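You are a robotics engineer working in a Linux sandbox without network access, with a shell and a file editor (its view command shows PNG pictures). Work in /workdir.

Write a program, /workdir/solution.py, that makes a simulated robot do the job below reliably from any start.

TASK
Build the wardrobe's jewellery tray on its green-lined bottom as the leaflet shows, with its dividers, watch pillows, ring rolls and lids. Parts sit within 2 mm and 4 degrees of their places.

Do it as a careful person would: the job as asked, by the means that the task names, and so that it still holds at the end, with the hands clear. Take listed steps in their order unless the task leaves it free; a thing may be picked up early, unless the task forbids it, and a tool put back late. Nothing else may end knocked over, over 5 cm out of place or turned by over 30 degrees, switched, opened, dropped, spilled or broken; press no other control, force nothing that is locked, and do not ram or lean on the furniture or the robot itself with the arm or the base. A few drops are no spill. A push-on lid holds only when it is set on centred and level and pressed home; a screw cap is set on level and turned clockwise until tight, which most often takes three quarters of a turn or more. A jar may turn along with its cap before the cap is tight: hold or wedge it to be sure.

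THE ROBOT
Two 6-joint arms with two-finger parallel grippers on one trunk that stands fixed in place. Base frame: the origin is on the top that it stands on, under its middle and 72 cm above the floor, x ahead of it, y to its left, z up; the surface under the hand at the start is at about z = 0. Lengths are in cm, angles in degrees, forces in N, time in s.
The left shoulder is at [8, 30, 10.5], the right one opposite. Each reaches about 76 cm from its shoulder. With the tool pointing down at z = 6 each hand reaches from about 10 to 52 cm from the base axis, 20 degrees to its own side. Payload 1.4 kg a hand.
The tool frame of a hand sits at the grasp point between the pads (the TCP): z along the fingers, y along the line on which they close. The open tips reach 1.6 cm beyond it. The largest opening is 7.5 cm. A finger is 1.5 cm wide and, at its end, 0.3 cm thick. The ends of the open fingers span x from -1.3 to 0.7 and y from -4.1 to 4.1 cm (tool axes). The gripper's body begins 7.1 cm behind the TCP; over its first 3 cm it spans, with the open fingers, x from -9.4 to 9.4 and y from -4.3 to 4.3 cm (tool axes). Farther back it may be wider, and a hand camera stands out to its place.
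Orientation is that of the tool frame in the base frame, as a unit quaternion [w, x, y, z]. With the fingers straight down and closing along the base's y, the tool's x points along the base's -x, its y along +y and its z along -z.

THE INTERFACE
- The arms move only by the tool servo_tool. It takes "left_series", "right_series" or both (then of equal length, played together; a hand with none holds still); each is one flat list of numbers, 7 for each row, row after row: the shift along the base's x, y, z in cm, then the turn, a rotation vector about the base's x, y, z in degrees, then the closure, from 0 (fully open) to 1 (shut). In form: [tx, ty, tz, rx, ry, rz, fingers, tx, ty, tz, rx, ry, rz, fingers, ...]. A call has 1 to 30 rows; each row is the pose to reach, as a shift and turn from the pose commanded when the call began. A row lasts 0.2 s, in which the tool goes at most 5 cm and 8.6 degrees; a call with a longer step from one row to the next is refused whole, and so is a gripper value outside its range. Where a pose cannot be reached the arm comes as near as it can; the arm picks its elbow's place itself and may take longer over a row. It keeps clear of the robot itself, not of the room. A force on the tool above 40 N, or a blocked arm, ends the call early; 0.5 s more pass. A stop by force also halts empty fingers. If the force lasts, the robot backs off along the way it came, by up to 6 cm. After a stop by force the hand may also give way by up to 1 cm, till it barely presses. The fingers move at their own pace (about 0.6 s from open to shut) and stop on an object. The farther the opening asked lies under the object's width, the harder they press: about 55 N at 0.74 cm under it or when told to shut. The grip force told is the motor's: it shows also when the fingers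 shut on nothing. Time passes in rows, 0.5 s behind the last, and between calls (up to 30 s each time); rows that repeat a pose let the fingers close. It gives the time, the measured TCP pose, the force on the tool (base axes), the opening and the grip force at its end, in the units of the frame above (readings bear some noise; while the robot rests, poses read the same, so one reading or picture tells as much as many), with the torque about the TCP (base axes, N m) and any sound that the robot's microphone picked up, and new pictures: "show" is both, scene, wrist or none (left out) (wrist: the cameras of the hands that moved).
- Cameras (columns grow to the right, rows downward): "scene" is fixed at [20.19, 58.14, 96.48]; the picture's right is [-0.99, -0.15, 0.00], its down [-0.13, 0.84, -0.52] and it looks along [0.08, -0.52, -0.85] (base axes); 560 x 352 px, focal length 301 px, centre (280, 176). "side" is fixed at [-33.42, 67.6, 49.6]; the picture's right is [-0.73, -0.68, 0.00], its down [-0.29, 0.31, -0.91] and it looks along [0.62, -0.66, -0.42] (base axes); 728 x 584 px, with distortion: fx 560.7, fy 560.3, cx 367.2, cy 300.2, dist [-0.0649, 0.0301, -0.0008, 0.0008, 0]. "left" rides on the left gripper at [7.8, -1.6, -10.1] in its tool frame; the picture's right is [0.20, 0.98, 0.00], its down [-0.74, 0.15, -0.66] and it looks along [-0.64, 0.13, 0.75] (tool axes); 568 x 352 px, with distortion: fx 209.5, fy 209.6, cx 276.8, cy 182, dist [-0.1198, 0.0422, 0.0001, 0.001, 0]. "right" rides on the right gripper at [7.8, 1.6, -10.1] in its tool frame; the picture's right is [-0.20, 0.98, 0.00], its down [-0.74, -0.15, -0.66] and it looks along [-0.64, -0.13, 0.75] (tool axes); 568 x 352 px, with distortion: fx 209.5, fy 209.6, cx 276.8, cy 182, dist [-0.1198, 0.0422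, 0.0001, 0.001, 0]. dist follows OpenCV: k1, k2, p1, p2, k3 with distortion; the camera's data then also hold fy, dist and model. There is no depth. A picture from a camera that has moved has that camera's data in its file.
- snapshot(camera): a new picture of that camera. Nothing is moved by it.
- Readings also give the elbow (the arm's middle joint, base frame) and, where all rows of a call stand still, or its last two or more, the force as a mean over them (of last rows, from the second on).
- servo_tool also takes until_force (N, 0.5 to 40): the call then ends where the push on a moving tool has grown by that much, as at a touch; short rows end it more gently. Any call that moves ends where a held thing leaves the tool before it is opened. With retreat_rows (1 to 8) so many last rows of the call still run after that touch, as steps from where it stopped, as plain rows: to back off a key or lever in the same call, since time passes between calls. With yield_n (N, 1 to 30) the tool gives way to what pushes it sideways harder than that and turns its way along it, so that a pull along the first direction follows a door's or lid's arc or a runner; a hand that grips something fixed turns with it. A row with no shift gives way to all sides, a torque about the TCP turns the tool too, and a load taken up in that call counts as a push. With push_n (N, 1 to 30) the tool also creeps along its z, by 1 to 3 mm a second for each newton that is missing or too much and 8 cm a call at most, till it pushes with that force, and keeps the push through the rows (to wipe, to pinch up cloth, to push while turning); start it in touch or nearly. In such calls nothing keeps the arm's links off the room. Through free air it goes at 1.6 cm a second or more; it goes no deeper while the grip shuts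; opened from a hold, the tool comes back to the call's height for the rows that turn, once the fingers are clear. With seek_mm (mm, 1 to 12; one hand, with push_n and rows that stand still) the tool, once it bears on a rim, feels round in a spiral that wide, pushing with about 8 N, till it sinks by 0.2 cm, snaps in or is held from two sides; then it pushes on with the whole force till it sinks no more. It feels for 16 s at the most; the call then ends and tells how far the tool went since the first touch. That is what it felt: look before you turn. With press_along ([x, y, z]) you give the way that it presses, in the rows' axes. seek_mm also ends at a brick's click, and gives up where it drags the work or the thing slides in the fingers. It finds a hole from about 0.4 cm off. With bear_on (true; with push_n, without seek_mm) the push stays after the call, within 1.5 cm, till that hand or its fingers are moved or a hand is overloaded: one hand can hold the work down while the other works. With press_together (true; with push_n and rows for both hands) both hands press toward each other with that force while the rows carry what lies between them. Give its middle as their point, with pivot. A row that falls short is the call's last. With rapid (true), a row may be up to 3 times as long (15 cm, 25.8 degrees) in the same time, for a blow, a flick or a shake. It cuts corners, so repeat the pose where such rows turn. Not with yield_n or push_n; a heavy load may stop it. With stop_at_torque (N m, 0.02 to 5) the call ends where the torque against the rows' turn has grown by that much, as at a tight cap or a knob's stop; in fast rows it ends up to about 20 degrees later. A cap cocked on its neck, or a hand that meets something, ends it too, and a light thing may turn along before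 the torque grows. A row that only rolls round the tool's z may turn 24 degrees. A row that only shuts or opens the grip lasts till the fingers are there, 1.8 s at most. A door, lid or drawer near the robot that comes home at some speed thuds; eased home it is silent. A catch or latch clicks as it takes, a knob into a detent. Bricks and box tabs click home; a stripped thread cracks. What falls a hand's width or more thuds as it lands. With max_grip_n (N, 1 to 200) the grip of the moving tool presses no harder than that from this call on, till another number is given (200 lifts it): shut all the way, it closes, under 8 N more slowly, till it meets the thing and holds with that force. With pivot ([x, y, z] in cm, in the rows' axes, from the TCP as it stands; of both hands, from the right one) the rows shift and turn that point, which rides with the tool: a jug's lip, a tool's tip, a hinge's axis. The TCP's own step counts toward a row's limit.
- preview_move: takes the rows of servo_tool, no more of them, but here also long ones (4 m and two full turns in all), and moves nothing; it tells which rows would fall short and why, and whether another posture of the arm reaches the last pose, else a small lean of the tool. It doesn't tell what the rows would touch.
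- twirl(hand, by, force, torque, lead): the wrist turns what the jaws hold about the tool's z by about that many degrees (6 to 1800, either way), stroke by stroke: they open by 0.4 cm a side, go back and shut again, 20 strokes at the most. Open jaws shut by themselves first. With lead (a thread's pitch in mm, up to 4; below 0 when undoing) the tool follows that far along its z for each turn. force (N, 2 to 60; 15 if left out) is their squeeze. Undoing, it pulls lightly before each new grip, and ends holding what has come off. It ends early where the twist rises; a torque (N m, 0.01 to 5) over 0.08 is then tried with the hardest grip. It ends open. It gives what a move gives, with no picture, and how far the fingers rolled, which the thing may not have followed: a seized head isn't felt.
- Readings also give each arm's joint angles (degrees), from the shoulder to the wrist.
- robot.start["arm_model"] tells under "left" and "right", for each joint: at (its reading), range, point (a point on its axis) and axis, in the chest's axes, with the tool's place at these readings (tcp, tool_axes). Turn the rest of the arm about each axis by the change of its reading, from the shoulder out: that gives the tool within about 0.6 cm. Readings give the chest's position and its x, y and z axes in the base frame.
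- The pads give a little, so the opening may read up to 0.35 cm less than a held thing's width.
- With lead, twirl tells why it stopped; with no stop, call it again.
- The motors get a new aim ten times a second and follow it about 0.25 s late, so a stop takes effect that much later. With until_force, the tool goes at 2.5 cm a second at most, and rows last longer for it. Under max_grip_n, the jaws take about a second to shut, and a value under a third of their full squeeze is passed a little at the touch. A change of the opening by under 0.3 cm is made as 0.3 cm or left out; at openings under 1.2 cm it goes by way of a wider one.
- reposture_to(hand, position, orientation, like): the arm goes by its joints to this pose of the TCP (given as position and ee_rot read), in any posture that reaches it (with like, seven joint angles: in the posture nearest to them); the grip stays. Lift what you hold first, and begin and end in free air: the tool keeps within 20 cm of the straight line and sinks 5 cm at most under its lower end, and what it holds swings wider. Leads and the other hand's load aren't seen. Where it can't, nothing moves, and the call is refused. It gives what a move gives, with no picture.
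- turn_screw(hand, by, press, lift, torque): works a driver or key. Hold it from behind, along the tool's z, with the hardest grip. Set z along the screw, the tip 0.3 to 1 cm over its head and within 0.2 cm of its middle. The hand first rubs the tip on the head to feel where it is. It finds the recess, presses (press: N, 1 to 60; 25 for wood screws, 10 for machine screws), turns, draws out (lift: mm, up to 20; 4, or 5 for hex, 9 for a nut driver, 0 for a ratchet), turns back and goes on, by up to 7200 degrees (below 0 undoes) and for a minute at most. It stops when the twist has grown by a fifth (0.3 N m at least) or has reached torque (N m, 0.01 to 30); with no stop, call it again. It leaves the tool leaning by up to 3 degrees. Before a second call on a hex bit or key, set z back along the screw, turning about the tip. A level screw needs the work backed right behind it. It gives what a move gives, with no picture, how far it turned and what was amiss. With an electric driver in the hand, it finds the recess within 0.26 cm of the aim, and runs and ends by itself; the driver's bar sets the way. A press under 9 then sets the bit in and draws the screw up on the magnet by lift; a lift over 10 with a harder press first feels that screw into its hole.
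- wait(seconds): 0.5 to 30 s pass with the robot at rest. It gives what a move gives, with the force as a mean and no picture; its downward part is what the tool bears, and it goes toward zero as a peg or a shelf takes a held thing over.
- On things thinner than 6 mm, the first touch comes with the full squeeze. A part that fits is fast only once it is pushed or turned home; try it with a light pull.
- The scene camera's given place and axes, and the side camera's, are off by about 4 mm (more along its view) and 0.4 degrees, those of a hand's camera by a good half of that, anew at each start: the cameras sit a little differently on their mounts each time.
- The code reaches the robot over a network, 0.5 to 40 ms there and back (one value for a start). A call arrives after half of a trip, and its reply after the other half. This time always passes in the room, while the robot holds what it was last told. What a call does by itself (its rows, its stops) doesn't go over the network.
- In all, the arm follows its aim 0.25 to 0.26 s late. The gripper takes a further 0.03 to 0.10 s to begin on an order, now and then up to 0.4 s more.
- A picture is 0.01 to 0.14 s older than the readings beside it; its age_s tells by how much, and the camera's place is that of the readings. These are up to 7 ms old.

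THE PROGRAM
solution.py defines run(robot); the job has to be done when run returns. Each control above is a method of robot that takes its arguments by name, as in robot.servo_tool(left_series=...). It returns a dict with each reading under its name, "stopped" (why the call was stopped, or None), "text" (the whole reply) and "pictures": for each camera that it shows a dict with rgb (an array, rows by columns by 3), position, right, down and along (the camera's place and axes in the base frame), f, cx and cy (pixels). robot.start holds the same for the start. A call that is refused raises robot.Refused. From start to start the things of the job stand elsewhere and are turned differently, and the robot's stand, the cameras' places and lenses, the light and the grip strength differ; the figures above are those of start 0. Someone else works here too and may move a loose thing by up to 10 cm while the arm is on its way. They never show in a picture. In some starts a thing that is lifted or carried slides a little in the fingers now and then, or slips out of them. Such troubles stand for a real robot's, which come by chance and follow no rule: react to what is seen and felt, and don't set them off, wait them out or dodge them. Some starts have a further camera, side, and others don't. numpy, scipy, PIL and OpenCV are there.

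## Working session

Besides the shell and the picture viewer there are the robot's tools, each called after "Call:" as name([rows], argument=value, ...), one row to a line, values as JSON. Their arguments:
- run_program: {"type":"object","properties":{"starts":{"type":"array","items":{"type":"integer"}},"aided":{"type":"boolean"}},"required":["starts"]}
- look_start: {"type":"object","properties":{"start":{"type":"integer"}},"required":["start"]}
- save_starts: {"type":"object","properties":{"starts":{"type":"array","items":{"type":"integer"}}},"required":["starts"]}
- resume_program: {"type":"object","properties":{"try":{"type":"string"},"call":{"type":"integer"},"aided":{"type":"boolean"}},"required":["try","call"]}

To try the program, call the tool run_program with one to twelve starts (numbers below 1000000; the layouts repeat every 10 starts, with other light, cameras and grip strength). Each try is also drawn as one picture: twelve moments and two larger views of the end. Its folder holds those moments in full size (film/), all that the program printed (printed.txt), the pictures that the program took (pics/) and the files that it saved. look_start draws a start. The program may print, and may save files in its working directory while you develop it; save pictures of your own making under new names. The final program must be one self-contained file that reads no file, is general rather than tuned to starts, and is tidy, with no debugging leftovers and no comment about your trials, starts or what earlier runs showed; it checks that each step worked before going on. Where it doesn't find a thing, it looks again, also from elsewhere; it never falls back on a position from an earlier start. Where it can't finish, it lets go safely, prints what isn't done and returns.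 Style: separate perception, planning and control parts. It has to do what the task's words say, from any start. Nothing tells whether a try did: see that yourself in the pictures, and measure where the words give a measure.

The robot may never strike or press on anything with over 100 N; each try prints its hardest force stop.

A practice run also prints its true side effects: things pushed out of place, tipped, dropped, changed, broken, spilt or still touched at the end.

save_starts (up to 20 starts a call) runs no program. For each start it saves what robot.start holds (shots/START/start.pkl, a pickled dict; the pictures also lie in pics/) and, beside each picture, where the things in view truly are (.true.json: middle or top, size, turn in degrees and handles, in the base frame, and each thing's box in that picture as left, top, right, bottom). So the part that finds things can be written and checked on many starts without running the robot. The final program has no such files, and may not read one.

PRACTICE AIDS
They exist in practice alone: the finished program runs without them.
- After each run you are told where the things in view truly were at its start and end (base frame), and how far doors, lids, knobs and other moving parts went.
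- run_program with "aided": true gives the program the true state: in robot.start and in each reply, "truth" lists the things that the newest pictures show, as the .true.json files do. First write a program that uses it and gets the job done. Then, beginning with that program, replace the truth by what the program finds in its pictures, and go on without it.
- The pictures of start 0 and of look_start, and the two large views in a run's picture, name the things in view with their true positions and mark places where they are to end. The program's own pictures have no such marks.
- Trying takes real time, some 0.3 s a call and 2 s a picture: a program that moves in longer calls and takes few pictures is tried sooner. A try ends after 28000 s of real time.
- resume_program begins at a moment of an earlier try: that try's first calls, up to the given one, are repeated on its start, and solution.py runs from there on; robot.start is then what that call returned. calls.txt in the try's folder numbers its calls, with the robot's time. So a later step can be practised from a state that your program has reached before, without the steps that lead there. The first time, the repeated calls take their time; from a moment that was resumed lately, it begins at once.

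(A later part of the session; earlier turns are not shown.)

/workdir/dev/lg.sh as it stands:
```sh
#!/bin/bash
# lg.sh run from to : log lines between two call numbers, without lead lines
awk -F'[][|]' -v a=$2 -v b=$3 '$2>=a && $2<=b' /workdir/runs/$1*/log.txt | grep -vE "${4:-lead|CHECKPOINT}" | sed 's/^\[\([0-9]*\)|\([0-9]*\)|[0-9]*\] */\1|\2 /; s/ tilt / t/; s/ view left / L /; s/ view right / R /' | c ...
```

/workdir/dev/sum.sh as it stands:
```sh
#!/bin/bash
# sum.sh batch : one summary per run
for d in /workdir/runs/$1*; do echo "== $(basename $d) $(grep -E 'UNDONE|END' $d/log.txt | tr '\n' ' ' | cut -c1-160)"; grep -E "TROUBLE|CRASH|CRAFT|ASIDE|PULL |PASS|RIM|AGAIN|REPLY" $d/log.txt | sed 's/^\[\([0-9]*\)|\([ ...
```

Call:
run_program(starts=[150,151,152,153,154,155,156,157,158,159], aided=true)

```text
start 150: the program ran to its end; ended at 1166 s after 497 calls; force stops 0; side effects: none; picture: runs/041_start150/film.png
truly, at the start (base frame, cm): lined tray bottom middle [24.9, -1.6, 1.2], turned -160.0 degrees; long tray wall middle [22.2, 34.3, 3.2], turned -83.0 degrees; short tray wall middle [27.6, -24.2, 3.2], turned -179.0 degrees; long divider middle [31.1, 35.4, 2.7], turned -83.0 degrees; short divider middle [27.7, -33.2, 2.7], turned 1.0 degrees; watch pillow middle [55.3, 31.2, 1.9], turned -100.0 degrees; ring roll middle [29.1, -53.5, 1.6], turned -97.0 degrees; cell lid middle [42.7, -24.0, 1.3], turned -95.0 degrees; long tray wall middle [26.6, 34.9, 3.2], turned 97.0 degrees; short tray wall middle [27.6, -28.7, 3.2], turned 1.0 degrees; long divider middle [35.6, 36.0, 2.7], turned -83.0 degrees; short divider middle [27.7, -37.7, 2.7], turned 1.0 degrees; watch pillow middle [53.1, 7.4, 1.9], turned 46.0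 degrees; ring roll middle [34.7, -51.8, 1.6], turned -85.0 degrees; cell lid middle [41.3, -45.9, 1.3], turned 100.0 degrees; long board holder middle [28.9, 35.1, 1.1], turned -83.0 degrees
truly, at the end (base frame, cm): lined tray bottom middle [24.8, -1.6, 1.2], turned -160.0 degrees; long tray wall middle [21.7, 6.8, 3.5], turned -160.0 degrees; short tray wall middle [13.2, -5.8, 3.5], turned -70.0 degrees; long divider middle [25.8, -4.2, 3.0], turned -160.0 degrees; short divider middle [20.9, -3.0, 3.0], turned 110.0 degrees; watch pillow middle [17.2, -4.4, 3.1], turned 21.0 degrees; ring roll middle [24.4, -0.3, 2.8], turned 20.0 degrees; cell lid middle [26.8, -7.0, 5.5], turned -159.0 degrees; long tray wall middle [27.9, -9.9, 3.5], turned 20.0 degrees; short tray wall middle [36.4, 2.8, 3.5], turned 110.0 degrees; long divider middle [23.8, 1.2, 3.0], turned -160.0 degrees; short divider middle [28.8, -0.1, 3.0], turned 110.0 degrees; watch pillow middle [32.6, 1.5, 3.1], turned 20.0 degrees; ring roll middle [25.3, -2.7, 2.8], turned 21.0 degrees; cell lid middle [22.8, 3.9, 5.5], turned -160.0 degrees; long board holder middle [29.1, 35.2, 1.1], turned -82.0 degrees
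Trouble: the long wall has shifted in the fingers.
Trouble: the ring roll is not where it was.
undone [] troubles 2

start 151: the program ran to its end; ended at 1123 s after 474 calls; force stops 0; side effects: none; picture: runs/041_start151/film.png
truly, at the start (base frame, cm): lined tray bottom middle [32.5, -9.0, 1.2], turned -176.0 degrees; long tray wall middle [24.7, 20.0, 3.2], turned -97.0 degrees; short tray wall middle [30.7, -38.5, 3.2], turned 177.0 degrees; long divider middle [33.6, 18.9, 2.7], turned -97.0 degrees; short divider middle [30.3, -47.5, 2.7], turned -3.0 degrees; watch pillow middle [59.2, 19.2, 1.9], turned 81.0 degrees; ring roll middle [12.1, -47.8, 1.6], turned -161.0 degrees; cell lid middle [45.0, -41.1, 1.3], turned -83.0 degrees; long tray wall middle [12.0, 5.3, 2.3], turned 72.0 degrees; short tray wall middle [30.5, -43.0, 3.2], turned -3.0 degrees; long divider middle [38.1, 18.3, 2.7], turned -97.0 degrees; short divider middle [30.1, -52.0, 2.7], turned -3.0 degrees; watch pillow middle [57.3, 7.8, 1.9], turned -148.0 degrees; ring roll middle [13.1, -59.1, 1.6], turned -105.0 degrees; cell lid middle [25.4, -68.8, 1.3], turned 177.0 degrees; long board holder middle [31.4, 19.1, 1.1], turned -97.0 degrees
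truly, at the end (base frame, cm): lined tray bottom middle [32.5, -9.0, 1.2], turned -176.0 degrees; long tray wall middle [33.1, -17.9, 3.5], turned 4.0 degrees; short tray wall middle [20.1, -10.0, 3.5], turned -86.0 degrees; long divider middle [32.2, -6.2, 3.0], turned 4.0 degrees; short divider middle [28.3, -9.4, 3.0], turned 94.0 degrees; watch pillow middle [40.6, -8.4, 3.1], turned 4.0 degrees; ring roll middle [32.5, -10.3, 2.8], turned 4.0 degrees; cell lid middle [32.9, -14.8, 5.5], turned 4.0 degrees; long tray wall middle [31.8, -0.1, 3.5], turned -176.0 degrees; short tray wall middle [44.8, -8.2, 3.5], turned 94.0 degrees; long divider middle [32.7, -12.0, 3.0], turned 4.0 degrees; short divider middle [36.7, -8.8, 3.0], turned 94.0 degrees; watch pillow middle [24.3, -9.6, 3.1], turned -176.0 degrees; ring roll middle [32.3, -7.7, 2.8], turned 4.0 degrees; cell lid middle [32.0, -3.2, 5.5], turned -176.0 degrees; short board holder middle [30.4, -45.0, 1.1], turned -93.0 degrees
undone [] troubles 0

start 152: the program ran to its end; ended at 1112 s after 476 calls; force stops 0; side effects: none; picture: runs/041_start152/film.png
truly, at the start (base frame, cm): lined tray bottom middle [31.7, 13.2, 1.2], turned -93.0 degrees; long tray wall middle [15.1, 46.5, 2.3], turned -77.0 degrees; short tray wall middle [26.5, -7.1, 3.2], turned 180.0 degrees; long divider middle [36.6, 50.1, 2.7], turned -89.0 degrees; short divider middle [26.5, -16.1, 2.7], turned 0.0 degrees; watch pillow middle [62.9, 34.3, 1.9], turned 74.0 degrees; ring roll middle [12.5, 10.3, 1.6], turned -11.0 degrees; cell lid middle [55.6, 21.5, 1.3], turned -67.0 degrees; long tray wall middle [32.1, 50.0, 3.2], turned 91.0 degrees; short tray wall middle [26.5, -11.6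, 3.2], turned 0.0 degrees; long divider middle [41.1, 50.2, 2.7], turned -89.0 degrees; short divider middle [26.5, -20.6, 2.7], turned 0.0 degrees; watch pillow middle [47.8, 32.7, 1.9], turned -19.0 degrees; ring roll middle [20.8, -29.8, 1.6], turned -95.0 degrees; cell lid middle [57.0, 9.9, 1.3], turned 91.0 degrees; long board holder middle [34.4, 50.0, 1.1], turned -89.0 degrees
truly, at the end (base frame, cm): lined tray bottom middle [31.7, 13.2, 1.2], turned -93.0 degrees; long tray wall middle [40.6, 12.7, 3.5], turned 87.0 degrees; short tray wall middle [32.4, 25.6, 3.5], turned 177.0 degrees; long divider middle [28.7, 13.4, 3.0], turned 87.0 degrees; short divider middle [31.9, 17.4, 3.0], turned 177.0 degrees; watch pillow middle [31.0, 5.0, 3.1], turned 86.0 degrees; ring roll middle [30.3, 13.4, 2.8], turned -93.0 degrees; cell lid middle [37.4, 12.8, 5.5], turned -93.0 degrees; long tray wall middle [22.7, 13.8, 3.5], turned -93.0 degrees; short tray wall middle [30.9, 0.9, 3.5], turned -3.0 degrees; long divider middle [34.5, 13.0, 3.0], turned 87.0 degrees; short divider middle [31.4, 9.0, 3.0], turned -3.0 degrees; watch pillow middle [32.2, 21.5, 3.1], turned 87.0 degrees; ring roll middle [32.9, 13.2, 2.8], turned -93.0 degrees; cell lid middle [25.8, 13.5, 5.5], turned 87.0 degrees; long board holder middle [34.3, 50.0, 1.1], turned -89.0 degrees
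truly, parts that move: brown sample box right back ear turns from 90 (shut) to 0 (open) degrees: 0 at the start, 0 to 0 on the way, 0 at the end
undone [] troubles 0

start 153: the program ran to its end; ended at 1158 s after 496 calls; force stops 0; side effects: none; picture: runs/041_start153/film.png
truly, at the start (base frame, cm): lined tray bottom middle [28.9, -22.8, 1.2], turned -91.0 degrees; long tray wall middle [55.6, 9.7, 2.3], turned -87.0 degrees; short tray wall middle [22.4, -45.0, 3.2], turned -171.0 degrees; long divider middle [19.7, 9.1, 2.7], turned -102.0 degrees; short divider middle [23.8, -53.9, 2.7], turned 9.0 degrees; watch pillow middle [41.3, 14.2, 1.9], turned 116.0 degrees; ring roll middle [3.1, -48.2, 1.6], turned -49.0 degrees; cell lid middle [47.7, -25.2, 1.3], turned 75.0 degrees; long tray wall middle [15.3, 10.1, 3.2], turned 78.0 degrees; short tray wall middle [23.1, -49.5, 3.2], turned 9.0 degrees; long divider middle [24.1, 8.2, 2.7], turned -102.0 degrees; short divider middle [24.5, -58.3, 2.7], turned 9.0 degrees; watch pillow middle [4.6, -10.7, 1.9], turned 170.0 degrees; ring roll middle [24.2, -71.1, 1.6], turned -33.0 degrees; cell lid middle [37.6, -45.4, 1.3], turned -86.0 degrees; short board holder middle [23.5, -51.7, 1.1], turned -81.0 degrees
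truly, at the end (base frame, cm): lined tray bottom middle [28.9, -22.8, 1.2], turned -91.0 degrees; long tray wall middle [20.0, -22.7, 3.5], turned -91.0 degrees; short tray wall middle [29.1, -10.4, 3.5], turned 179.0 degrees; long divider middle [31.8, -22.9, 3.0], turned -91.0 degrees; short divider middle [28.8, -27.0, 3.0], turned -1.0 degrees; watch pillow middle [28.8, -30.9, 3.1], turned -91.0 degrees; ring roll middle [30.2, -22.7, 2.8], turned 89.0 degrees; cell lid middle [34.7, -23.0, 5.5], turned -91.0 degrees; long tray wall middle [37.8, -23.0, 3.5], turned 89.0 degrees; short tray wall middle [28.7, -35.2, 3.5], turned -1.0 degrees; long divider middle [26.0, -22.8, 3.0], turned -91.0 degrees; short divider middle [28.9, -18.6, 3.0], turned -1.0 degrees; watch pillow middle [29.0, -14.5, 3.1], turned -91.0 degrees; ring roll middle [27.6, -22.7, 2.8], turned 90.0 degrees; cell lid middle [23.1, -22.7, 5.5], turned -91.0 degrees; short board holder middle [23.4, -51.6, 1.1], turned -81.0 degrees
Trouble: a long wall does not sit in its place.
Trouble: the lid is not where it was.
undone [] troubles 2

start 154: the program ran to its end; ended at 1306 s after 576 calls; force stops 0; side effects: none; picture: runs/041_start154/film.png
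truly, at the start (base frame, cm): lined tray bottom middle [48.2, 24.6, 1.2], turned -169.0 degrees; long tray wall middle [14.0, 55.0, 3.2], turned -85.0 degrees; short tray wall middle [30.7, 2.2, 3.2], turned 176.0 degrees; long divider middle [23.0, 55.7, 2.7], turned -85.0 degrees; short divider middle [30.0, -6.7, 2.7], turned -4.0 degrees; watch pillow middle [37.9, 64.1, 1.9], turned 127.0 degrees; ring roll middle [28.4, -19.5, 1.6], turned 148.0 degrees; cell lid middle [14.1, 1.4, 1.3], turned 105.0 degrees; long tray wall middle [18.5, 55.3, 3.2], turned 95.0 degrees; short tray wall middle [30.3, -2.2, 3.2], turned -4.0 degrees; long divider middle [27.5, 56.1, 2.7], turned -85.0 degrees; short divider middle [29.7, -11.2, 2.7], turned -4.0 degrees; watch pillow middle [15.2, 19.8, 1.9], turned 97.0 degrees; ring roll middle [31.5, -27.4, 1.6], turned 20.0 degrees; cell lid middle [42.8, -10.1, 1.3], turned -93.0 degrees; leaflet middle [59.9, -10.0, 11.8], turned -90.0 degrees
truly, at the end (base frame, cm): lined tray bottom middle [41.4, 21.3, 1.2], turned -170.0 degrees; long tray wall middle [39.9, 30.0, 3.5], turned -170.0 degrees; short tray wall middle [53.7, 23.4, 3.5], turned -80.0 degrees; long divider middle [40.9, 24.2, 3.0], turned -170.0 degrees; short divider middle [37.3, 20.6, 3.0], turned -80.0 degrees; watch pillow middle [33.3, 20.0, 3.1], turned -170.0 degrees; ring roll middle [41.3, 22.6, 2.8], turned -170.0 degrees; cell lid middle [40.5, 27.0, 5.5], turned 10.0 degrees; long tray wall middle [42.9, 12.5, 3.5], turned 10.0 degrees; short tray wall middle [29.2, 19.2, 3.5], turned -80.0 degrees; long divider middle [41.9, 18.4, 3.0], turned -170.0 degrees; short divider middle [45.6, 22.0, 3.0], turned -80.0 degrees; watch pillow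 middle [49.4, 22.8, 3.1], turned -170.0 degrees; ring roll middle [41.7, 20.1, 2.8], turned 10.0 degrees; cell lid middle [42.4, 15.6, 5.5], turned 10.0 degrees; long board holder middle [20.7, 55.5, 1.1], turned -85.0 degrees
truly, parts that move: brown sample box right lid wing turns from 90 (shut) to 0 (open) degrees: 0 at the start, 0 to 0 on the way, 0 at the end
Trouble: the left arm was stopped: stopped in row 9 (left hand): the held thing left the tool; the commanded pose is now the measured one.
undone [] troubles 1

start 155: the program ran to its end; ended at 1228 s after 523 calls; force stops 0; side effects: none; picture: runs/041_start155/film.png
truly, at the start (base frame, cm): lined tray bottom middle [31.9, 22.5, 1.2], turned -91.0 degrees; long tray wall middle [22.3, 54.4, 3.2], turned -87.0 degrees; short tray wall middle [36.0, -2.6, 3.2], turned 154.0 degrees; long divider middle [31.2, 54.9, 2.7], turned -87.0 degrees; short divider middle [32.0, -10.7, 2.7], turned -26.0 degrees; watch pillow middle [56.2, 55.5, 1.9], turned -123.0 degrees; ring roll middle [16.1, 16.5, 1.6], turned -71.0 degrees; cell lid middle [54.0, 25.8, 1.3], turned 145.0 degrees; long tray wall middle [5.8, 53.2, 2.3], turned 45.0 degrees; short tray wall middle [34.0, -6.6, 3.2], turned -26.0 degrees; long divider middle [35.7, 55.1, 2.7], turned -87.0 degrees; short divider middle [30.1, -14.7, 2.7], turned -26.0 degrees; watch pillow middle [53.5, 35.9, 1.9], turned -76.0 degrees; ring roll middle [21.2, -26.4, 1.6], turned 171.0 degrees; cell lid middle [41.5, -28.6, 1.3], turned 71.0 degrees; short board holder middle [33.0, -8.6, 1.1], turned -116.0 degrees
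truly, at the end (base frame, cm): lined tray bottom middle [32.0, 22.5, 1.2], turned -91.0 degrees; long tray wall middle [40.9, 22.3, 3.5], turned 89.0 degrees; short tray wall middle [32.1, 34.9, 3.5], turned 179.0 degrees; long divider middle [34.9, 22.4, 3.0], turned 89.0 degrees; short divider middle [32.0, 26.7, 3.0], turned -1.0 degrees; watch pillow middle [31.9, 14.2, 3.1], turned 89.0 degrees; ring roll middle [33.3, 22.6, 2.8], turned -91.0 degrees; cell lid middle [26.2, 22.6, 5.5], turned 89.0 degrees; long tray wall middle [23.1, 22.6, 3.5], turned -91.0 degrees; short tray wall middle [31.8, 10.1, 3.5], turned -1.0 degrees; long divider middle [29.1, 22.5, 3.0], turned 89.0 degrees; short divider middle [31.9, 18.3, 3.0], turned -1.0 degrees; watch pillow middle [32.1, 30.6, 3.1], turned -90.0 degrees; ring roll middle [30.8, 22.5, 2.8], turned 89.0 degrees; cell lid middle [37.8, 22.4, 5.5], turned -91.0 degrees; long board holder middle [28.9, 54.7, 1.1], turned -87.0 degrees
Trouble: the ring roll is not where it was.
undone [] troubles 1

start 156: the program ran to its end; ended at 1538 s after 660 calls; force stops 0; side effects: none; picture: runs/041_start156/film.png
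truly, at the start (base frame, cm): lined tray bottom middle [33.1, 22.5, 1.2], turned -90.0 degrees; long tray wall middle [4.0, 63.7, 0.6], turned -107.0 degrees; short tray wall middle [18.2, -0.2, 3.2], turned -162.0 degrees; long divider middle [17.1, 53.4, 2.7], turned -113.0 degrees; short divider middle [20.9, -8.8, 2.7], turned 18.0 degrees; watch pillow middle [51.7, 55.1, 1.9], turned 94.0 degrees; ring roll middle [7.6, 14.4, 1.6], turned -151.0 degrees; cell lid middle [44.7, 2.5, 1.3], turned -92.0 degrees; long tray wall middle [13.0, 55.2, 3.2], turned 67.0 degrees; short tray wall middle [19.6, -4.5, 3.2], turned 18.0 degrees; long divider middle [21.3, 51.7, 2.7], turned -113.0 degrees; short divider middle [22.3, -13.1, 2.7], turned 18.0 degrees; watch pillow middle [49.8, 42.2, 1.9], turned 2.0 degrees; ring roll middle [40.4, -23.4, 1.6], turned -69.0 degrees; cell lid middle [36.0, -8.7, 1.3], turned -77.0 degrees; short board holder middle [20.2, -6.7, 1.1], turned -72.0 degrees
truly, at the end (base frame, cm): lined tray bottom middle [33.1, 22.5, 1.2], turned -90.0 degrees; long tray wall middle [42.0, 22.5, 3.5], turned 90.0 degrees; short tray wall middle [33.1, 34.9, 3.5], turned 180.0 degrees; long divider middle [30.1, 22.6, 3.0], turned 90.0 degrees; short divider middle [33.0, 26.8, 3.0], turned 180.0 degrees; watch pillow middle [33.0, 30.8, 3.1], turned 90.0 degrees; ring roll middle [34.3, 22.6, 2.8], turned -90.0 degrees; cell lid middle [27.3, 22.5, 5.5], turned -90.0 degrees; long tray wall middle [24.2, 22.6, 3.5], turned -90.0 degrees; short tray wall middle [33.0, 10.1, 3.5], turned 0.0 degrees; long divider middle [35.9, 22.5, 3.0], turned 90.0 degrees; short divider middle [33.0, 18.3, 3.0], turned 180.0 degrees; watch pillow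 middle [33.0, 14.4, 3.1], turned -90.0 degrees; ring roll middle [31.7, 22.5, 2.8], turned -90.0 degrees; cell lid middle [38.9, 22.5, 5.5], turned 90.0 degrees; long board holder middle [15.3, 54.2, 1.1], turned -112.0 degrees
Trouble: the left arm was stopped: stopped in row 8 (left hand): the held thing left the tool; the commanded pose is now the measured one.
Trouble: the ring roll is not where it was.
Trouble: the right arm was stopped: out of reach.
Trouble: the right arm was stopped: out of reach.
Trouble: the right arm was stopped: out of reach.
undone [] troubles 5

start 157: the program ran to its end; ended at 1194 s after 532 calls; force stops 0; side effects: none; picture: runs/041_start157/film.png
truly, at the start (base frame, cm): lined tray bottom middle [40.6, 27.2, 1.2], turned 5.0 degrees; long tray wall middle [24.4, 55.3, 3.2], turned -91.0 degrees; short tray wall middle [30.1, 2.6, 3.2], turned -177.0 degrees; long divider middle [33.4, 55.2, 2.7], turned -91.0 degrees; short divider middle [30.5, -6.4, 2.7], turned 3.0 degrees; watch pillow middle [47.4, 43.9, 1.9], turned -162.0 degrees; ring roll middle [12.5, 7.3, 1.6], turned -129.0 degrees; cell lid middle [43.5, 3.0, 1.3], turned -90.0 degrees; long tray wall middle [4.4, 46.9, 2.3], turned 143.0 degrees; short tray wall middle [30.3, -1.9, 3.2], turned 3.0 degrees; long divider middle [37.9, 55.1, 2.7], turned -91.0 degrees; short divider middle [30.7, -10.9, 2.7], turned 3.0 degrees; watch pillow middle [57.0, 56.4, 1.9], turned -31.0 degrees; ring roll middle [28.3, -30.1, 1.6], turned -122.0 degrees; cell lid middle [34.6, -21.2, 1.3], turned -179.0 degrees; long board holder middle [31.2, 55.2, 1.1], turned -91.0 degrees
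truly, at the end (base frame, cm): lined tray bottom middle [38.0, 25.7, 1.2], turned 6.0 degrees; long tray wall middle [37.1, 34.6, 3.5], turned -174.0 degrees; short tray wall middle [25.7, 24.4, 3.5], turned -84.0 degrees; long divider middle [37.7, 28.6, 3.0], turned -174.0 degrees; short divider middle [33.9, 25.3, 3.0], turned -84.0 degrees; watch pillow middle [30.0, 24.8, 3.1], turned -174.0 degrees; ring roll middle [38.0, 27.0, 2.8], turned 6.0 degrees; cell lid middle [37.4, 31.5, 5.5], turned -174.0 degrees; long tray wall middle [39.0, 16.8, 3.5], turned 6.0 degrees; short tray wall middle [50.4, 27.0, 3.5], turned 96.0 degrees; long divider middle [38.4, 22.8, 3.0], turned -174.0 degrees; short divider middle [42.2, 26.2, 3.0], turned -84.0 degrees; watch pillow middle [46.3, 26.5, 3.1], turned 6.0 degrees; ring roll middle [38.1, 24.4, 2.8], turned 6.0 degrees; cell lid middle [38.7, 20.0, 5.5], turned -174.0 degrees; long board holder middle [31.1, 55.2, 1.1], turned -91.0 degrees
undone [] troubles 0

start 158: the program ran to its end; ended at 1192 s after 512 calls; force stops 0; side effects: none; picture: runs/041_start158/film.png
truly, at the start (base frame, cm): lined tray bottom middle [26.5, 22.7, 1.2], turned 86.0 degrees; long tray wall middle [8.7, 52.5, 2.3], turned 55.0 degrees; short tray wall middle [25.9, 2.3, 3.2], turned -176.0 degrees; long divider middle [31.0, 56.9, 2.7], turned -98.0 degrees; short divider middle [26.4, -6.7, 2.7], turned 4.0 degrees; watch pillow middle [43.2, 55.2, 1.9], turned -92.0 degrees; ring roll middle [30.9, -23.0, 1.6], turned -39.0 degrees; cell lid middle [43.5, 3.0, 1.3], turned -90.0 degrees; long tray wall middle [53.4, 37.3, 2.3], turned 96.0 degrees; short tray wall middle [26.2, -2.2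, 3.2], turned 4.0 degrees; long divider middle [35.4, 56.2, 2.7], turned -98.0 degrees; short divider middle [26.7, -11.2, 2.7], turned 4.0 degrees; watch pillow middle [60.9, 51.3, 1.9], turned -114.0 degrees; ring roll middle [41.9, -28.8, 1.6], turned -38.0 degrees; cell lid middle [43.4, -10.5, 1.3], turned -96.0 degrees; long board holder middle [28.7, 57.2, 1.1], turned -98.0 degrees
truly, at the end (base frame, cm): lined tray bottom middle [26.5, 22.7, 1.2], turned 86.0 degrees; long tray wall middle [35.4, 22.1, 3.5], turned 86.0 degrees; short tray wall middle [27.4, 35.1, 3.5], turned 176.0 degrees; long divider middle [29.4, 22.5, 3.0], turned 86.0 degrees; short divider middle [26.2, 18.5, 3.0], turned -4.0 degrees; watch pillow middle [26.0, 14.5, 3.1], turned 87.0 degrees; ring roll middle [27.8, 22.6, 2.8], turned -94.0 degrees; cell lid middle [32.3, 22.4, 5.5], turned -94.0 degrees; long tray wall middle [17.6, 23.4, 3.5], turned -94.0 degrees; short tray wall middle [25.7, 10.3, 3.5], turned -4.0 degrees; long divider middle [23.6, 22.9, 3.0], turned 86.0 degrees; short divider middle [26.8, 26.9, 3.0], turned 176.0 degrees; watch pillow middle [27.0, 30.9, 3.1], turned 86.0 degrees; ring roll middle [25.3, 22.9, 2.8], turned 86.0 degrees; cell lid middle [20.6, 23.2, 5.5], turned -94.0 degrees; long board holder middle [28.7, 57.2, 1.1], turned -98.0 degrees
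truly, parts that move: brown sample box right back ear turns from 90 (shut) to 0 (open) degrees: 0 at the start, 0 to 0 on the way, 0 at the end
Trouble: the ring roll is not where it was.
undone [] troubles 1

start 159: the program ran to its end; ended at 1265 s after 553 calls; force stops 0; side effects: none; picture: runs/041_start159/film.png
truly, at the start (base frame, cm): lined tray bottom middle [29.0, 20.0, 1.2], turned 10.0 degrees; long tray wall middle [18.8, 54.4, 3.2], turned -86.0 degrees; short tray wall middle [23.7, -7.1, 3.2], turned 158.0 degrees; long divider middle [27.8, 55.1, 2.7], turned -86.0 degrees; short divider middle [20.2, -15.4, 2.7], turned -22.0 degrees; watch pillow middle [44.2, 57.1, 1.9], turned 3.0 degrees; ring roll middle [23.7, -33.7, 1.6], turned -156.0 degrees; cell lid middle [38.7, -2.1, 1.3], turned -90.0 degrees; long tray wall middle [1.6, 49.1, 2.3], turned 73.0 degrees; short tray wall middle [21.9, -11.2, 3.2], turned -22.0 degrees; long divider middle [32.3, 55.4, 2.7], turned -86.0 degrees; short divider middle [18.5, -19.6, 2.7], turned -22.0 degrees; watch pillow middle [49.4, 38.7, 1.9], turned 69.0 degrees; ring roll middle [36.7, -23.7, 1.6], turned 46.0 degrees; cell lid middle [38.6, -12.0, 1.3], turned -92.0 degrees; leaflet middle [56.3, -17.4, 11.8], turned -93.0 degrees
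truly, at the end (base frame, cm): lined tray bottom middle [29.0, 20.0, 1.2], turned 10.0 degrees; long tray wall middle [30.6, 11.2, 3.5], turned 10.0 degrees; short tray wall middle [41.2, 22.3, 3.5], turned 100.0 degrees; long divider middle [29.5, 17.2, 3.0], turned -170.0 degrees; short divider middle [24.8, 19.3, 3.0], turned -80.0 degrees; watch pillow middle [37.1, 21.6, 3.1], turned 10.0 degrees; ring roll middle [28.8, 21.3, 2.8], turned 10.0 degrees; cell lid middle [27.9, 25.7, 5.5], turned -170.0 degrees; long tray wall middle [27.4, 28.7, 3.5], turned -170.0 degrees; short tray wall middle [16.8, 17.8, 3.5], turned -80.0 degrees; long divider middle [28.4, 22.9, 3.0], turned -170.0 degrees; short divider middle [33.1, 20.8, 3.0], turned -80.0 degrees; watch pillow middle [20.9, 18.6, 3.1], turned 11.0 degrees; ring roll middle [29.2, 18.8, 2.8], turned -170.0 degrees; cell lid middle [30.0, 14.3, 5.5], turned 10.0 degrees; long board holder middle [25.4, 54.9, 1.1], turned -86.0 degrees
truly, parts that move: brown sample box right lid wing turns from 90 (shut) to 0 (open) degrees: 0 at the start, 0 to 0 on the way, 0 at the end
undone [] troubles 0
```

```bash
cd /workdir && dev/sum.sh 041 20; python dev/err.py 041
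```

```text
== 041_start150 [497|196|1166] UNDONE [497|196|1166] END 1783s 
34|18 TROUBLE the long wall has shifted in the fingers;227|91 start_far_end 0 1.28 0.94 AGAIN;230|92 RIM 1.19 0.47;230|92 start_far_end 1 1.34 0.00 AGAIN;233|93 RIM 1.36 0.74;233|93 start_far_end 2 1.59 0.00 AGAIN;306|120 TROUBLE the ring roll is not where it was;
wpi 0.07 E(-0.2 -0.2 0.0 tilt 0) == 041_start151 [474|191|1122] UNDONE [474|191|1122] END 1629s 
151|63 push_home 0 4.21 4.09 AGAIN;
== 041_start152 [476|190|1112] UNDONE [476|190|1112] END 1663s 

wpi 0.11 E(0.0 -0.3 0.0 tilt 0) == 041_start153 [496|195|1158] UNDONE [496|195|1158] END 1643s 
160|65 push_home 0 4.43 4.32 AGAIN;195|78 TROUBLE a long wall does not sit in its place;235|94 push_home 0 4.40 4.22 AGAIN;430|170 TROUBLE the lid is not where it was;
== 041_start154 [576|230|1306] UNDONE [576|230|1306] END 1801s 
107|46 PULL 48.33 25.11 1.18;150|64 REPLY stopped in row 9 (left hand): the held thing left the tool; the commanded pose is now the measure;150|64 TROUBLE the left arm was stopped: stopped in row 9 (left hand): the held thing left the tool; the comma;172|73 PASS 29.04 -7.28 13.57 stand;224|92 push_home 0 3.97 3.97 AGAIN;226|93 push_home 1 3.86 3.95 AGAIN;228|94 push_home 2 3.81 3.95 AGAIN;
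swa 0.04 E(-0.1 0.1 0.1 tilt 180) == 041_start155 [523|207|1228] UNDONE [523|207|1228] END 1808s 
135|57 push_home 0 4.45 4.22 AGAIN;165|69 push_home 0 4.55 4.32 AGAIN;196|81 push_home 0 4.50 4.08 AGAIN;198|82 push_home 1 4.49 4.24 AGAIN;325|130 TROUBLE the ring roll is not where it was;
== 041_start156 [660|247|1537] UNDONE [660|247|1537] END 1980s 
52|21 start_near_end 0 0.04 -0.56 AGAIN;80|31 PASS 18.19 -1.62 24.00 stand;163|62 push_home 0 4.64 4.30 AGAIN;222|85 push_home 0 4.49 4.08 AGAIN;224|86 push_home 1 4.49 4.17 AGAIN;240|91 REPLY stopped in row 8 (left hand): the held thing left the tool; the commanded pose is now the measure;240|91 TROUBLE the left arm was stopped: stopped in row 8 (left hand): the held thing left the tool; the comma;421|157 TROUBLE the ring roll is not where it was;440|164 REPLY None | right hand out of reach, approached as far as the arm can: row 3 (row 3: the arm would me;440|164 TROUBLE the right arm was stopped: out of reach;462|171 REPLY None | right hand out of reach, approached as far as the arm can: row 3 (row 3: the arm would me;462|171 TROUBLE the right arm was stopped: out of reach;486|179 REPLY None | right hand out of reach, approached as far as the arm can: row 1 (row 1: the arm would me;486|179 TROUBLE the right arm was stopped: out of reach;
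== 041_start157 [532|214|1194] UNDONE [532|214|1194] END 1740s 
124|53 PULL 40.44 26.80 1.23;
== 041_start158 [512|200|1192] UNDONE [512|200|1192] END 1684s 
274|110 TROUBLE the ring roll is not where it was;
lwa 0.06 E(0.1 0.0 0.1 tilt 3) == 041_start159 [553|217|1265] UNDONE [553|217|1265] END 1801s 
67|28 start_near_end 0 -0.03 -1.04 AGAIN;232|92 RIM 1.53 0.84;232|92 start_far_end 0 1.79 0.01 AGAIN;
041_start150 r0(-0.06 -0.03|0.07) r1(-0.05 -0.03|0.06) w0(-0.07 0.03|0.08) w1(-0.16 -0.15|0.22)
041_start151 r0(0.06 -0.03|0.07) r1(0.07 -0.07|0.10) w0(-0.01 -0.04|0.04) w1(0.04 -0.05|0.07)
041_start152 r0(-0.05 -0.04|0.06) r1(-0.09 -0.08|0.12) w0(0.05 -0.15|0.16) w1(-0.09 0.04|0.10)
041_start153 r0(-0.14 0.03|0.15) r1(-0.10 -0.01|0.10) w0(-0.12 0.04|0.13) w1(-0.12 -0.03|0.13)
041_start154 r0(-0.08 -0.07|0.10) r1(-0.11 -0.04|0.11) w0(0.02 -0.11|0.11) w1(0.08 -0.15|0.17)
041_start155 r0(-0.14 0.04|0.15) r1(-0.01 0.10|0.10) w0(0.08 0.04|0.09) w1(0.08 0.00|0.08)
041_start156 r0(-0.08 -0.04|0.09) r1(0.04 -0.08|0.09) w0(-0.07 -0.03|0.07) w1(-0.07 -0.10|0.12)
041_start157 r0(0.10 0.01|0.10) r1(-0.08 -0.03|0.08) w0(0.10 -0.09|0.13) w1(0.11 -0.05|0.12)
041_start158 r0(0.10 -0.06|0.11) r1(-0.03 -0.02|0.03) w0(-0.00 0.09|0.09) w1(-0.03 -0.07|0.08)
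041_start159 r0(0.05 0.03|0.06) r1(-0.01 0.06|0.06) w0(0.07 0.10|0.12) w1(-0.01 0.08|0.08)
cell lid           n 20 rms x 0.050 y 0.070  max 0.19  >.17: 1 >.2: 0
lined tray bottom  n 10 rms x 0.026 y 0.029  max 0.06  >.17: 0 >.2: 0
long divider       n 20 rms x 0.032 y 0.043  max 0.08  >.17: 0 >.2: 0
long tray wall     n 20 rms x 0.023 y 0.041  max 0.08  >.17: 0 >.2: 0
ring roll          n 20 rms x 0.080 y 0.050  max 0.15  >.17: 0 >.2: 0
short divider      n 20 rms x 0.033 y 0.041  max 0.11  >.17: 0 >.2: 0
short tray wall    n 20 rms x 0.030 y 0.034  max 0.08  >.17: 0 >.2: 0
watch pillow       n 20 rms x 0.081 y 0.083  max 0.22  >.17: 1 >.2: 1
```

```bash
cd /workdir && dev/lg.sh 041_start156 415 530 "lead|CHECKPOINT|view|sift|evidence" 260 | sed 's/FOUND.*rro/FOUND rro/' | cut -c1-230; grep -m1 -A3 -h "out of reach" runs/041_start156/calls.txt | cut -c1-400
```

```text
416|155 TAKE ring roll left 14.28 12.59 1.62 fit t0 at 0.00 0.00 3.05
421|157 TROUBLE the ring roll is not where it was
421|157 RECOVER
434|162 FOUND rro(7,15,1.7) wpi(50,42,1.9) wpi(52,55,1.9) lli(45,3,1.4) lli(36,-9,1.4) bbo(33,23,1.3) lho(15,54,1.1) sho(20,-7,1.1) lle(64,-2,11.8)
434|162 TAKE ring roll right 6.99 15.31 1.66 stand t20 at 0.00 0.00 3.05
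440|164 REPLY None | right hand out of reach, approached as far as the arm can: row 3 (row 3: the arm would meet the robot's body; short by 0.6 cm and 1.0 degrees)
440|164 TROUBLE the right arm was stopped: out of reach
440|164 RECOVER
456|169 FOUND rro(7,15,1.7) wpi(50,42,1.9) wpi(52,55,1.9) lli(45,3,1.4) lli(36,-9,1.4) bbo(33,23,1.3) lho(15,54,1.1) sho(20,-6,1.1) lle(64,-2,11.8)
456|169 TAKE ring roll right 7.03 15.30 1.66 stand t20 at 0.00 0.00 3.05
462|171 REPLY None | right hand out of reach, approached as far as the arm can: row 3 (row 3: the arm would meet the robot's body; short by 0.5 cm and 1.0 degrees)
462|171 TROUBLE the right arm was stopped: out of reach
462|171 RECOVER
478|176 FOUND rro(7,15,1.7) wpi(50,42,1.9) wpi(52,55,1.9) lli(45,3,1.4) lli(36,-9,1.4) bbo(33,23,1.3) lho(15,54,1.1) sho(20,-6,1.1) lle(64,-2,11.8)
478|176 TAKE ring roll right 7.07 15.32 1.65 stand t8 at -0.00 -0.22 3.03
486|179 REPLY None | right hand out of reach, approached as far as the arm can: row 1 (row 1: the arm would meet the robot's body; short by 0.4 cm and 1.0 degrees)
486|179 TROUBLE the right arm was stopped: out of reach
486|179 RECOVER
501|184 FOUND rro(7,15,1.6) wpi(50,42,1.9) wpi(52,55,1.9) lli(45,3,1.4) lli(36,-9,1.4) bbo(33,23,1.3) lho(15,54,1.1) sho(20,-6,1.1) lle(64,-2,11.8)
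501|184 TAKE ring roll right 7.02 15.37 1.62 stand t8 at -0.00 -0.22 3.03
509|187 gripped 2.58
511|188 STAND 14.34 12.42 0.00 4.44
519|191 TAKE ring roll left 14.28 12.53 1.62 fit t0 at 0.00 0.00 3.05
527|194 gripped 2.45
```

```bash
cd /workdir && cat dev/err.py; dev/lg.sh 041_start154 140 250 "lead|CHECKPOINT|sift" 150 | cut -c1-150
```

```text
"""err.py batch [-v]: true seat errors with a fitted tray pose"""
import sys,glob,pickle,numpy as np
P={'lined tray bottom':[(0,0)],'long tray wall':[(0,8.9),(0,-8.9)],'short tray wall':[(12.4,0),(-12.4,0)],'long divider':[(0,2.9),(0,-2.9)],'short divider':[(4.2,0),(-4.2,0)],'ring roll':[(0,1.28),(0,-1.28)],'watch pillow':[(8.2,0),(-8.2,0)],'cell lid':[(0,5.75),(0,-5.75)]}
Zs={'lined tray bottom':1.2,'long tray wall':3.5,'short tray wall':3.5,'long divider':3.0,'short divider':3.0,'ring roll':2.8,'watch pillow':3.1,'cell lid':5.5}
W={'lined tray bottom':1.5,'long tray wall':1.3,'short tray wall':.7,'long divider':.4,'short divider':.6}
def errors(things):
    tr=[t for t in things if t['name']=='lined tray bottom']
    if not tr: return {}
    c=complex(*tr[0]['centre'][:2]); r=np.exp(1j*np.radians(tr[0]['yaw'])); items=[]
    for t in things:
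        if t['name'] in P:
            p=complex(*t['centre'][:2]); k,q=min(enumerate(complex(*q) for q in P[t['name']]),key=lambda q:abs(c+r*q[1]-p))
            if abs(c+r*q-p)<.7 and abs(t['centre'][2]-Zs[t['name']])<.35: items.append((t['name'],k,q,p,t))
    B=[(W[n],q,p) for n,k,q,p,t in items if n in W]
    if len(B)<6: return {}
    w,q,p=map(np.array,zip(*B)); qm,pm=(w*q).sum()/w.sum(),(w*p).sum()/w.sum()
    s=(w*(p-pm)*np.conj(q-qm)).sum(); r=s/abs(s); c=pm-r*qm
    return {(n,k):((p-c)/r-q,t['centre'][2]-Zs[n]) for n,k,q,p,t in items}
if __name__=='__main__':
    allE={}
    for d in sorted(glob.glob('/workdir/runs/%s*/truths.pkl'%sys.argv[1])):
        T=pickle.load(open(d,'rb')); hist={}
        for call,tag,cam,things in T:
            for key,(e,z) in errors(things).items(): hist.setdefault(key,[]).append((call,tag,e,z))
        out=[]
        for key,h in sorted(hist.items()):
            last=[x for x in h if x[1]=='end'] or h[-1:]
            e=last[-1][2]; allE.setdefault(key[0],[]).append(e)
            if key[0] in('ring roll','watch pillow'):
                out.append('%s%d(%.2f %.2f|%.2f)'%(key[0][0],key[1],e.real,e.imag,abs(e)))
                if '-v' in sys.argv:
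                    s=[];prev=None
                    for call,tag,e,z in h:
                        if prev is None or abs(e-prev[0])>.045 or abs(z-prev[1])>.05: s.append('%d %s(%.2f %.2f %.1f)'%(call,tag[:3]+tag.split()[-1][:1],e.real,e.imag,z)); prev=e,z
                    print('    ',key,*s)
        print(d.split('/')[-2],*out)
    for k,v in allE.items():
        v=np.array(v); print('%-18s n %d rms x %.3f y %.3f  max %.2f  >.17: %d >.2: %d'%(k,len(v),np.sqrt((v.real**2).mean()),np.sqrt((v.imag**2).mean()),abs(v).max(),(abs(v)>.17).sum(),(abs(v)>.2).sum()))
140|60 L swa  86/0.89,8/0.99 moved 0.09 0.2 T(-0.2 -0.4 0.1 t0) |
140|60 evidence swa 0.00 -10.97 -10.97 0.00 
142|61 L swa  91/0.77,5/0.95 moved 0.01 0.2 T(-0.1 -0.4 0.1 t0) |
142|61 evidence swa 0.00 -11.78 -11.79 0.00 
144|62 L swa  95/0.70,4/0.83 93/0.69,4/0.83 moved 0.02 0.1 T(-0.1 -0.4 0.1 t0) |
144|62 evidence swa 0.00 -11.90 -11.90 0.00 
146|63 L swa  92/0.73,7/0.86 moved 0.02 0.1 T(-0.1 -0.4 0.1 t0) |
146|63 evidence swa 0.00 -12.08 -12.08 0.00 
148|64 L swa  86/0.69,6/0.97 85/0.69,6/0.98 moved 0.01 0.0 T(-0.1 -0.4 0.1 t0) |
148|64 evidence swa 0.00 -12.29 -12.29 0.00 
149|64 gripped 0.92
150|64 REPLY stopped in row 9 (left hand): the held thing left the tool; the commanded pose is now the measured one |
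150|64 TROUBLE the left arm was stopped: stopped in row 9 (left hand): the held thing left the tool; the commanded pose is now the measured one
150|64 RECOVER
163|69 evidence swa 0.00 -9.71 -9.79 0.00 TURNED
163|69 FOUND swa(30,1,2.6)~ ldi(27,57,2.7) ldi(23,56,2.7) sdi(30,-6,2.7) sdi(30,-11,2.7) rro(28,-19,1.6) rro(32,-27,1.6) wpi(15,20,1.8) wpi(38,65,1.9)
163|69 TAKE short wall left 30.09 0.97 2.57 pass t0 at -2.00 -1.17 2.25
165|70 L swa  113/0.87,15/0.97 moved 0.04 0.1 T(-0.1 -0.3 0.0 t90) |
165|70 evidence swa 0.00 -12.70 -12.78 0.00 
167|71 L swa  123/0.90,19/0.98 moved 0.01 0.1 T(-0.1 -0.3 0.0 t90) |
167|71 evidence swa 0.00 -16.76 -16.89 0.00 
169|72 L swa  122/0.89,5/0.87 moved 0.01 0.1 T(-0.1 -0.4 0.0 t90) |
169|72 evidence swa 0.00 -16.22 -16.38 0.00 
170|72 gripped 4.42
172|73 L swa H 52/0.96,5/0.81 moved 0.03 0.1 T(-0.1 -0.3 0.0 t91) | sho0.5
172|73 PASS 29.04 -7.28 13.57 stand
176|74 L swa H 48/0.66,5/0.50 65/0.88,17/0.96 moved 0.33 2.9 T(-0.1 -0.3 -0.1 t158) | sho0.6
178|75 R swa H 54/0.89,8/0.98 moved 0.06 0.1 T(-0.1 -0.3 -0.0 t158) |
178|75 evidence swa 0.00 -17.33 -17.49 0.00 
180|76 R swa H 69/0.93,10/0.99 moved 0.01 0.1 T(-0.1 -0.3 -0.0 t158) |
180|76 evidence swa 0.00 -18.40 -18.57 0.00 
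182|77 R swa H 66/0.83,8/0.99 moved 0.01 0.1 T(-0.1 -0.3 -0.0 t158) |
182|77 evidence swa 0.00 -18.92 -19.09 0.00 
184|78 R swa H 71/0.84,8/0.99 moved 0.01 0.0 T(-0.1 -0.3 0.0 t158) |
184|78 evidence swa 0.00 -19.43 -19.60 0.00 
185|78 gripped 0.95
188|79 R swa H 34/0.96,7/0.99 moved 0.05 0.1 T(-0.1 -0.3 0.0 t158) | bbo0.5
190|79 STAND 9.55 13.04 0.00 -22.29
193|80 R swa H 37/0.94,8/0.83 moved 0.07 0.2 T(-0.1 -0.4 -0.1 t179) | bbo0.5
195|81 R swa H 37/0.82,8/0.83 moved 0.01 0.1 T(-0.1 -0.3 -0.0 t180) |
199|82 R swa  111/0.73,7/0.71 moved 0.01 0.2 T(-0.0 -0.3 0.0 t180) | bbo0.5
199|82 evidence swa 0.00 -20.65 -20.82 0.00 
199|82 TAKE short wall left 9.54 13.10 2.26 fit t30 at -1.60 0.00 4.00
203|83 L swa  84/0.93,12/0.87 moved 0.04 0.1 T(-0.0 -0.3 0.0 t180) | lho0.6
203|83 evidence swa 0.00 -22.77 -22.94 0.00 
205|84 L swa  120/0.59,12/0.82 120/0.59,12/0.82 moved 0.01 0.0 T(-0.0 -0.3 0.0 t180) |
205|84 evidence swa 0.00 -24.46 -24.63 0.00 
207|85 L swa  99/0.62,10/0.69 99/0.62,10/0.69 moved 0.02 0.1 T(-0.0 -0.3 0.0 t180) |
207|85 evidence swa 0.00 -25.60 -25.77 0.00 
208|85 gripped 0.95
210|86 L swa H 42/0.66,4/0.99 42/0.66,4/0.99 41/0.67,4/0.99 moved 0.03 0.2 T(0.1 -0.2 -0.0 t179) |
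213|87 L swa H 27/0.56,0/0.00 27/0.55,0/0.00 26/0.60,0/0.00 moved 0.02 0.1 T(-0.0 -0.5 0.1 t174) |
215|88 L swa H 28/0.73,0/0.00 moved 0.02 0.0 T(-0.1 -0.5 0.2 t175) |
217|89 L swa H 28/0.71,0/0.00 moved 0.01 0.0 T(-0.1 -0.5 0.1 t175) |
219|90 L swa H 29/0.78,0/0.00 moved 0.01 0.0 T(-0.0 -0.5 0.1 t176) |
219|90 start_near_end 0 0.91 -0.40 ok
222|91 L swa H 30/0.78,0/0.00 moved 0.01 0.0 T(-0.0 -0.6 0.0 t180) |
222|91 start_far_end 0 1.96 1.85 ok
224|92 L swa H 31/0.77,0/0.00 moved 0.01 0.1 T(-0.1 -0.5 0.1 t179) |
224|92 push_home 0 3.97 3.97 AGAIN
226|93 L swa H 31/0.78,0/0.00 moved 0.01 0.0 T(-0.1 -0.6 0.0 t179) |
226|93 push_home 1 3.86 3.95 AGAIN
228|94 L swa H 31/0.81,0/0.00 moved 0.02 0.0 T(-0.1 -0.6 0.1 t179) |
228|94 push_home 2 3.81 3.95 AGAIN
228|94 RELEASE short wall 0.07 0.05 0.62 -0.47 -1.29 0.26
231|94 PRESS short wall
233|95 L bbo  258/0.89,105/0.98 moved 0.05 0.1 T(-0.1 -0.4 0.0 t0) |
235|96 L bbo  258/0.86,86/0.98 moved 0.01 0.0 T(-0.1 -0.4 0.0 t0) |
237|97 L bbo  256/0.83,86/0.99 moved 0.01 0.0 T(-0.1 -0.4 0.0 t0) |
238|97 press 5.36
239|98 L bbo  280/0.94,76/0.98 moved 0.10 0.5 T(-0.2 -0.4 0.1 t1) | sho0.6
242|99 L swa  100/0.96,93/0.96 moved 0.03 0.1 T(-0.1 -0.5 0.1 t180) |
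242|99 PLACED lwa 0.06 ok; lwa 0.03 ok; swa 0.03 E(0.0 -0.0 0.1 t180); swa 0.08 ok;
243|100 TAKE long divider left 22.93 56.19 2.71 fit t0 at 6.20 0.00 3.10
245|101 L ldi  79/0.92,12/0.88 moved 0.04 0.1 T(-0.1 -0.5 -0.0 t0) |
245|101 evidence ldi 0.00 -0.00 -1.13 -1.13 
247|102 L ldi  90/0.94,15/0.85 moved 0.03 0.1 T(-0.0 -0.5 0.0 t0) |
247|102 evidence ldi 0.00 -0.00 -1.13 -1.13 
249|103 L ldi  72/0.83,12/0.66 moved 0.02 0.1 T(-0.0 -0.5 0.0 t0) |
249|103 evidence ldi 0.00 -0.00 -1.13 -1.13 
250|103 gripped 0.50
```

```bash
cd /workdir && cat dev/t72.py | head -30; cat dev/cp.py; sed -n '/^MAST_BALLS/,/^RAISED/p' src/20_arm_model.py; grep -n "FOOT\b" src/20_arm_model.py; dev/lg.sh 041_start156 434 441 "CHECKPOINT|sift|evidence|FOUND" 200;  dev/lg.sh 041_start156 478 510 "CHECKPOINT|sift|evidence|FOUND" 200
```

```text
# replay single views of a run from a checkpoint is not possible (stances are not kept), so replay the searches
exec(open('/workdir/dev/cp.py').read())
for name in sys.argv[2:]:
    f,raws,truth=restore(sys.argv[1],name); tr=f.tracker; now=tr.stance(); views=[]
    for camera,picture,stance in raws:
        tr.assume(stance); views.append(tr.view(camera,picture))
    tr.assume(now); t0=time.time(); tr.unsettle(tr.tray,.3)
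    f.sift(views,.5); print(name,'lost',[b.kind for b in tr.lost(*KIT,*HOLDERS)])
    if tr.lost(*KIT,*HOLDERS): f.take_stock(views,[AT_REST,TUMBLED])
    tr.note_places(); print('  tray',tr.tray.middle,[t['centre'] for t in truth if NAMES.get(t['name'])==BOTTOM])
    for b in tr.stock:
        if b.kind in PLACES: print('  ',b.kind,b.known,'seat error' if b.place is not None else 'LOOSE',difference(b.value,b.place)[:3] if b.place is not None else (b.middle,is_upright(b.pose)))
exec(open('/workdir/dev/lib.py').read())
class Spy: pass
DEV=SimpleNamespace(robot=None)
class U(pickle.Unpickler):
    def persistent_load(s,k): return None if k=='robot' else globals()[k[6:]] if k.startswith('class:') else SHAPES[k]
    def find_class(s,m,n): return globals()[n] if n in globals() and not m.startswith(('numpy','types','builtins')) else super().find_class(m,n)
def restore(run,name): return U(open(glob.glob('/workdir/runs/%s*'%run)[0]+'/cp/%s.pkl'%name,'rb')).load()
MAST_BALLS = np.vstack([(0, 0, 2, 6), row_of_balls(0, (0, 0, 7), (-12, 0, 48), 4, 10)[:, 1:]])

# Cuts through a finger in the tool frame: z, least x, greatest x, thickness.
FINGER_CUTS = ((1.55, -.8, .6, .22), (-2, -3.3, .9, .6), (-5.5, -5, 1.2, 2.4),
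               (-7.3, -5.5, 1.2, 2.4))
FINGERTIP = FINGER_CUTS[0][0]
FULL_OPENING = 7.5
RAISED = np.array([0, -22, 98, 72, 90, 0.])     # a posture with the hand high and drawn in
89:FOOT = box((-6, 7.5), 22.5, (-9, 5.7), UNKNOWN)      # the room kept free round an arm's base
434|162 TAKE ring roll right 6.99 15.31 1.66 stand t20 at 0.00 0.00 3.05
437|163 R rro  40/0.99,14/1.00 moved 0.03 0.2 T(-0.1 -0.1 -0.1 t0) |
438|163 lead 11  dq 0.20 -0.05 -0.14 0.13 0.00 0.01 q -76 49 55 80 109 -75 F 1 1 0 w 4.56
439|164 R rro  60/0.98,12/0.98 moved 0.02 0.1 T(-0.1 -0.1 -0.1 t0) |
440|164 REPLY None | right hand out of reach, approached as far as the arm can: row 3 (row 3: the arm would meet the robot's body; short by 0.6 cm and 1.0 degrees)
440|164 TROUBLE the right arm was stopped: out of reach
440|164 RECOVER
478|176 TAKE ring roll right 7.07 15.32 1.65 stand t8 at -0.00 -0.22 3.03
481|177 R rro  60/0.99,14/0.99 moved 0.10 0.0 T(-0.1 -0.2 -0.1 t0) |
482|177 lead 15  dq -0.13 -0.03 -0.35 0.51 0.33 -0.09 q -84 33 76 62 91 -84 F -1 0 0 w 4.56
483|178 R rro  64/0.99,14/0.99 moved 0.02 0.0 T(-0.1 -0.2 -0.1 t0) |
484|178 lead 12  dq -0.10 -0.22 0.11 -0.09 0.16 -0.09 q -84 35 80 56 91 -84 F -1 -2 0 w 4.56
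485|179 R rro  67/0.97,15/0.92 moved 0.01 0.0 T(-0.1 -0.2 -0.1 t0) |
486|179 REPLY None | right hand out of reach, approached as far as the arm can: row 1 (row 1: the arm would meet the robot's body; short by 0.4 cm and 1.0 degrees)
486|179 TROUBLE the right arm was stopped: out of reach
486|179 RECOVER
489|179 lead 7  dq 0.01 1.39 0.31 -0.31 0.08 0.13 q -83 34 75 64 91 -84 F -1 -3 -3 w 4.56
501|184 TAKE ring roll right 7.02 15.37 1.62 stand t8 at -0.00 -0.22 3.03
504|185 R rro  61/0.99,15/0.98 moved 0.04 0.1 T(-0.1 -0.2 -0.0 t0) |
505|185 lead 15  dq 0.22 0.78 -0.69 0.42 0.23 0.26 q -83 34 76 62 91 -84 F 1 0 1 w 4.56
506|186 R rro  65/0.99,14/0.97 moved 0.03 0.1 T(-0.1 -0.2 -0.0 t0) |
507|186 lead 12  dq -0.01 -0.21 0.26 -0.31 0.03 -0.04 q -84 35 80 56 91 -84 F 0 -4 0 w 4.56
508|187 R rro  68/0.99,15/0.99 moved 0.02 0.0 T(-0.1 -0.2 -0.0 t0) |
509|187 gripped 2.58
510|187 lead 10  dq 0.02 0.88 0.19 -0.14 0.02 0.13 q -83 35 66 71 91 -84 F 0 -2 -2 w 2.58
```

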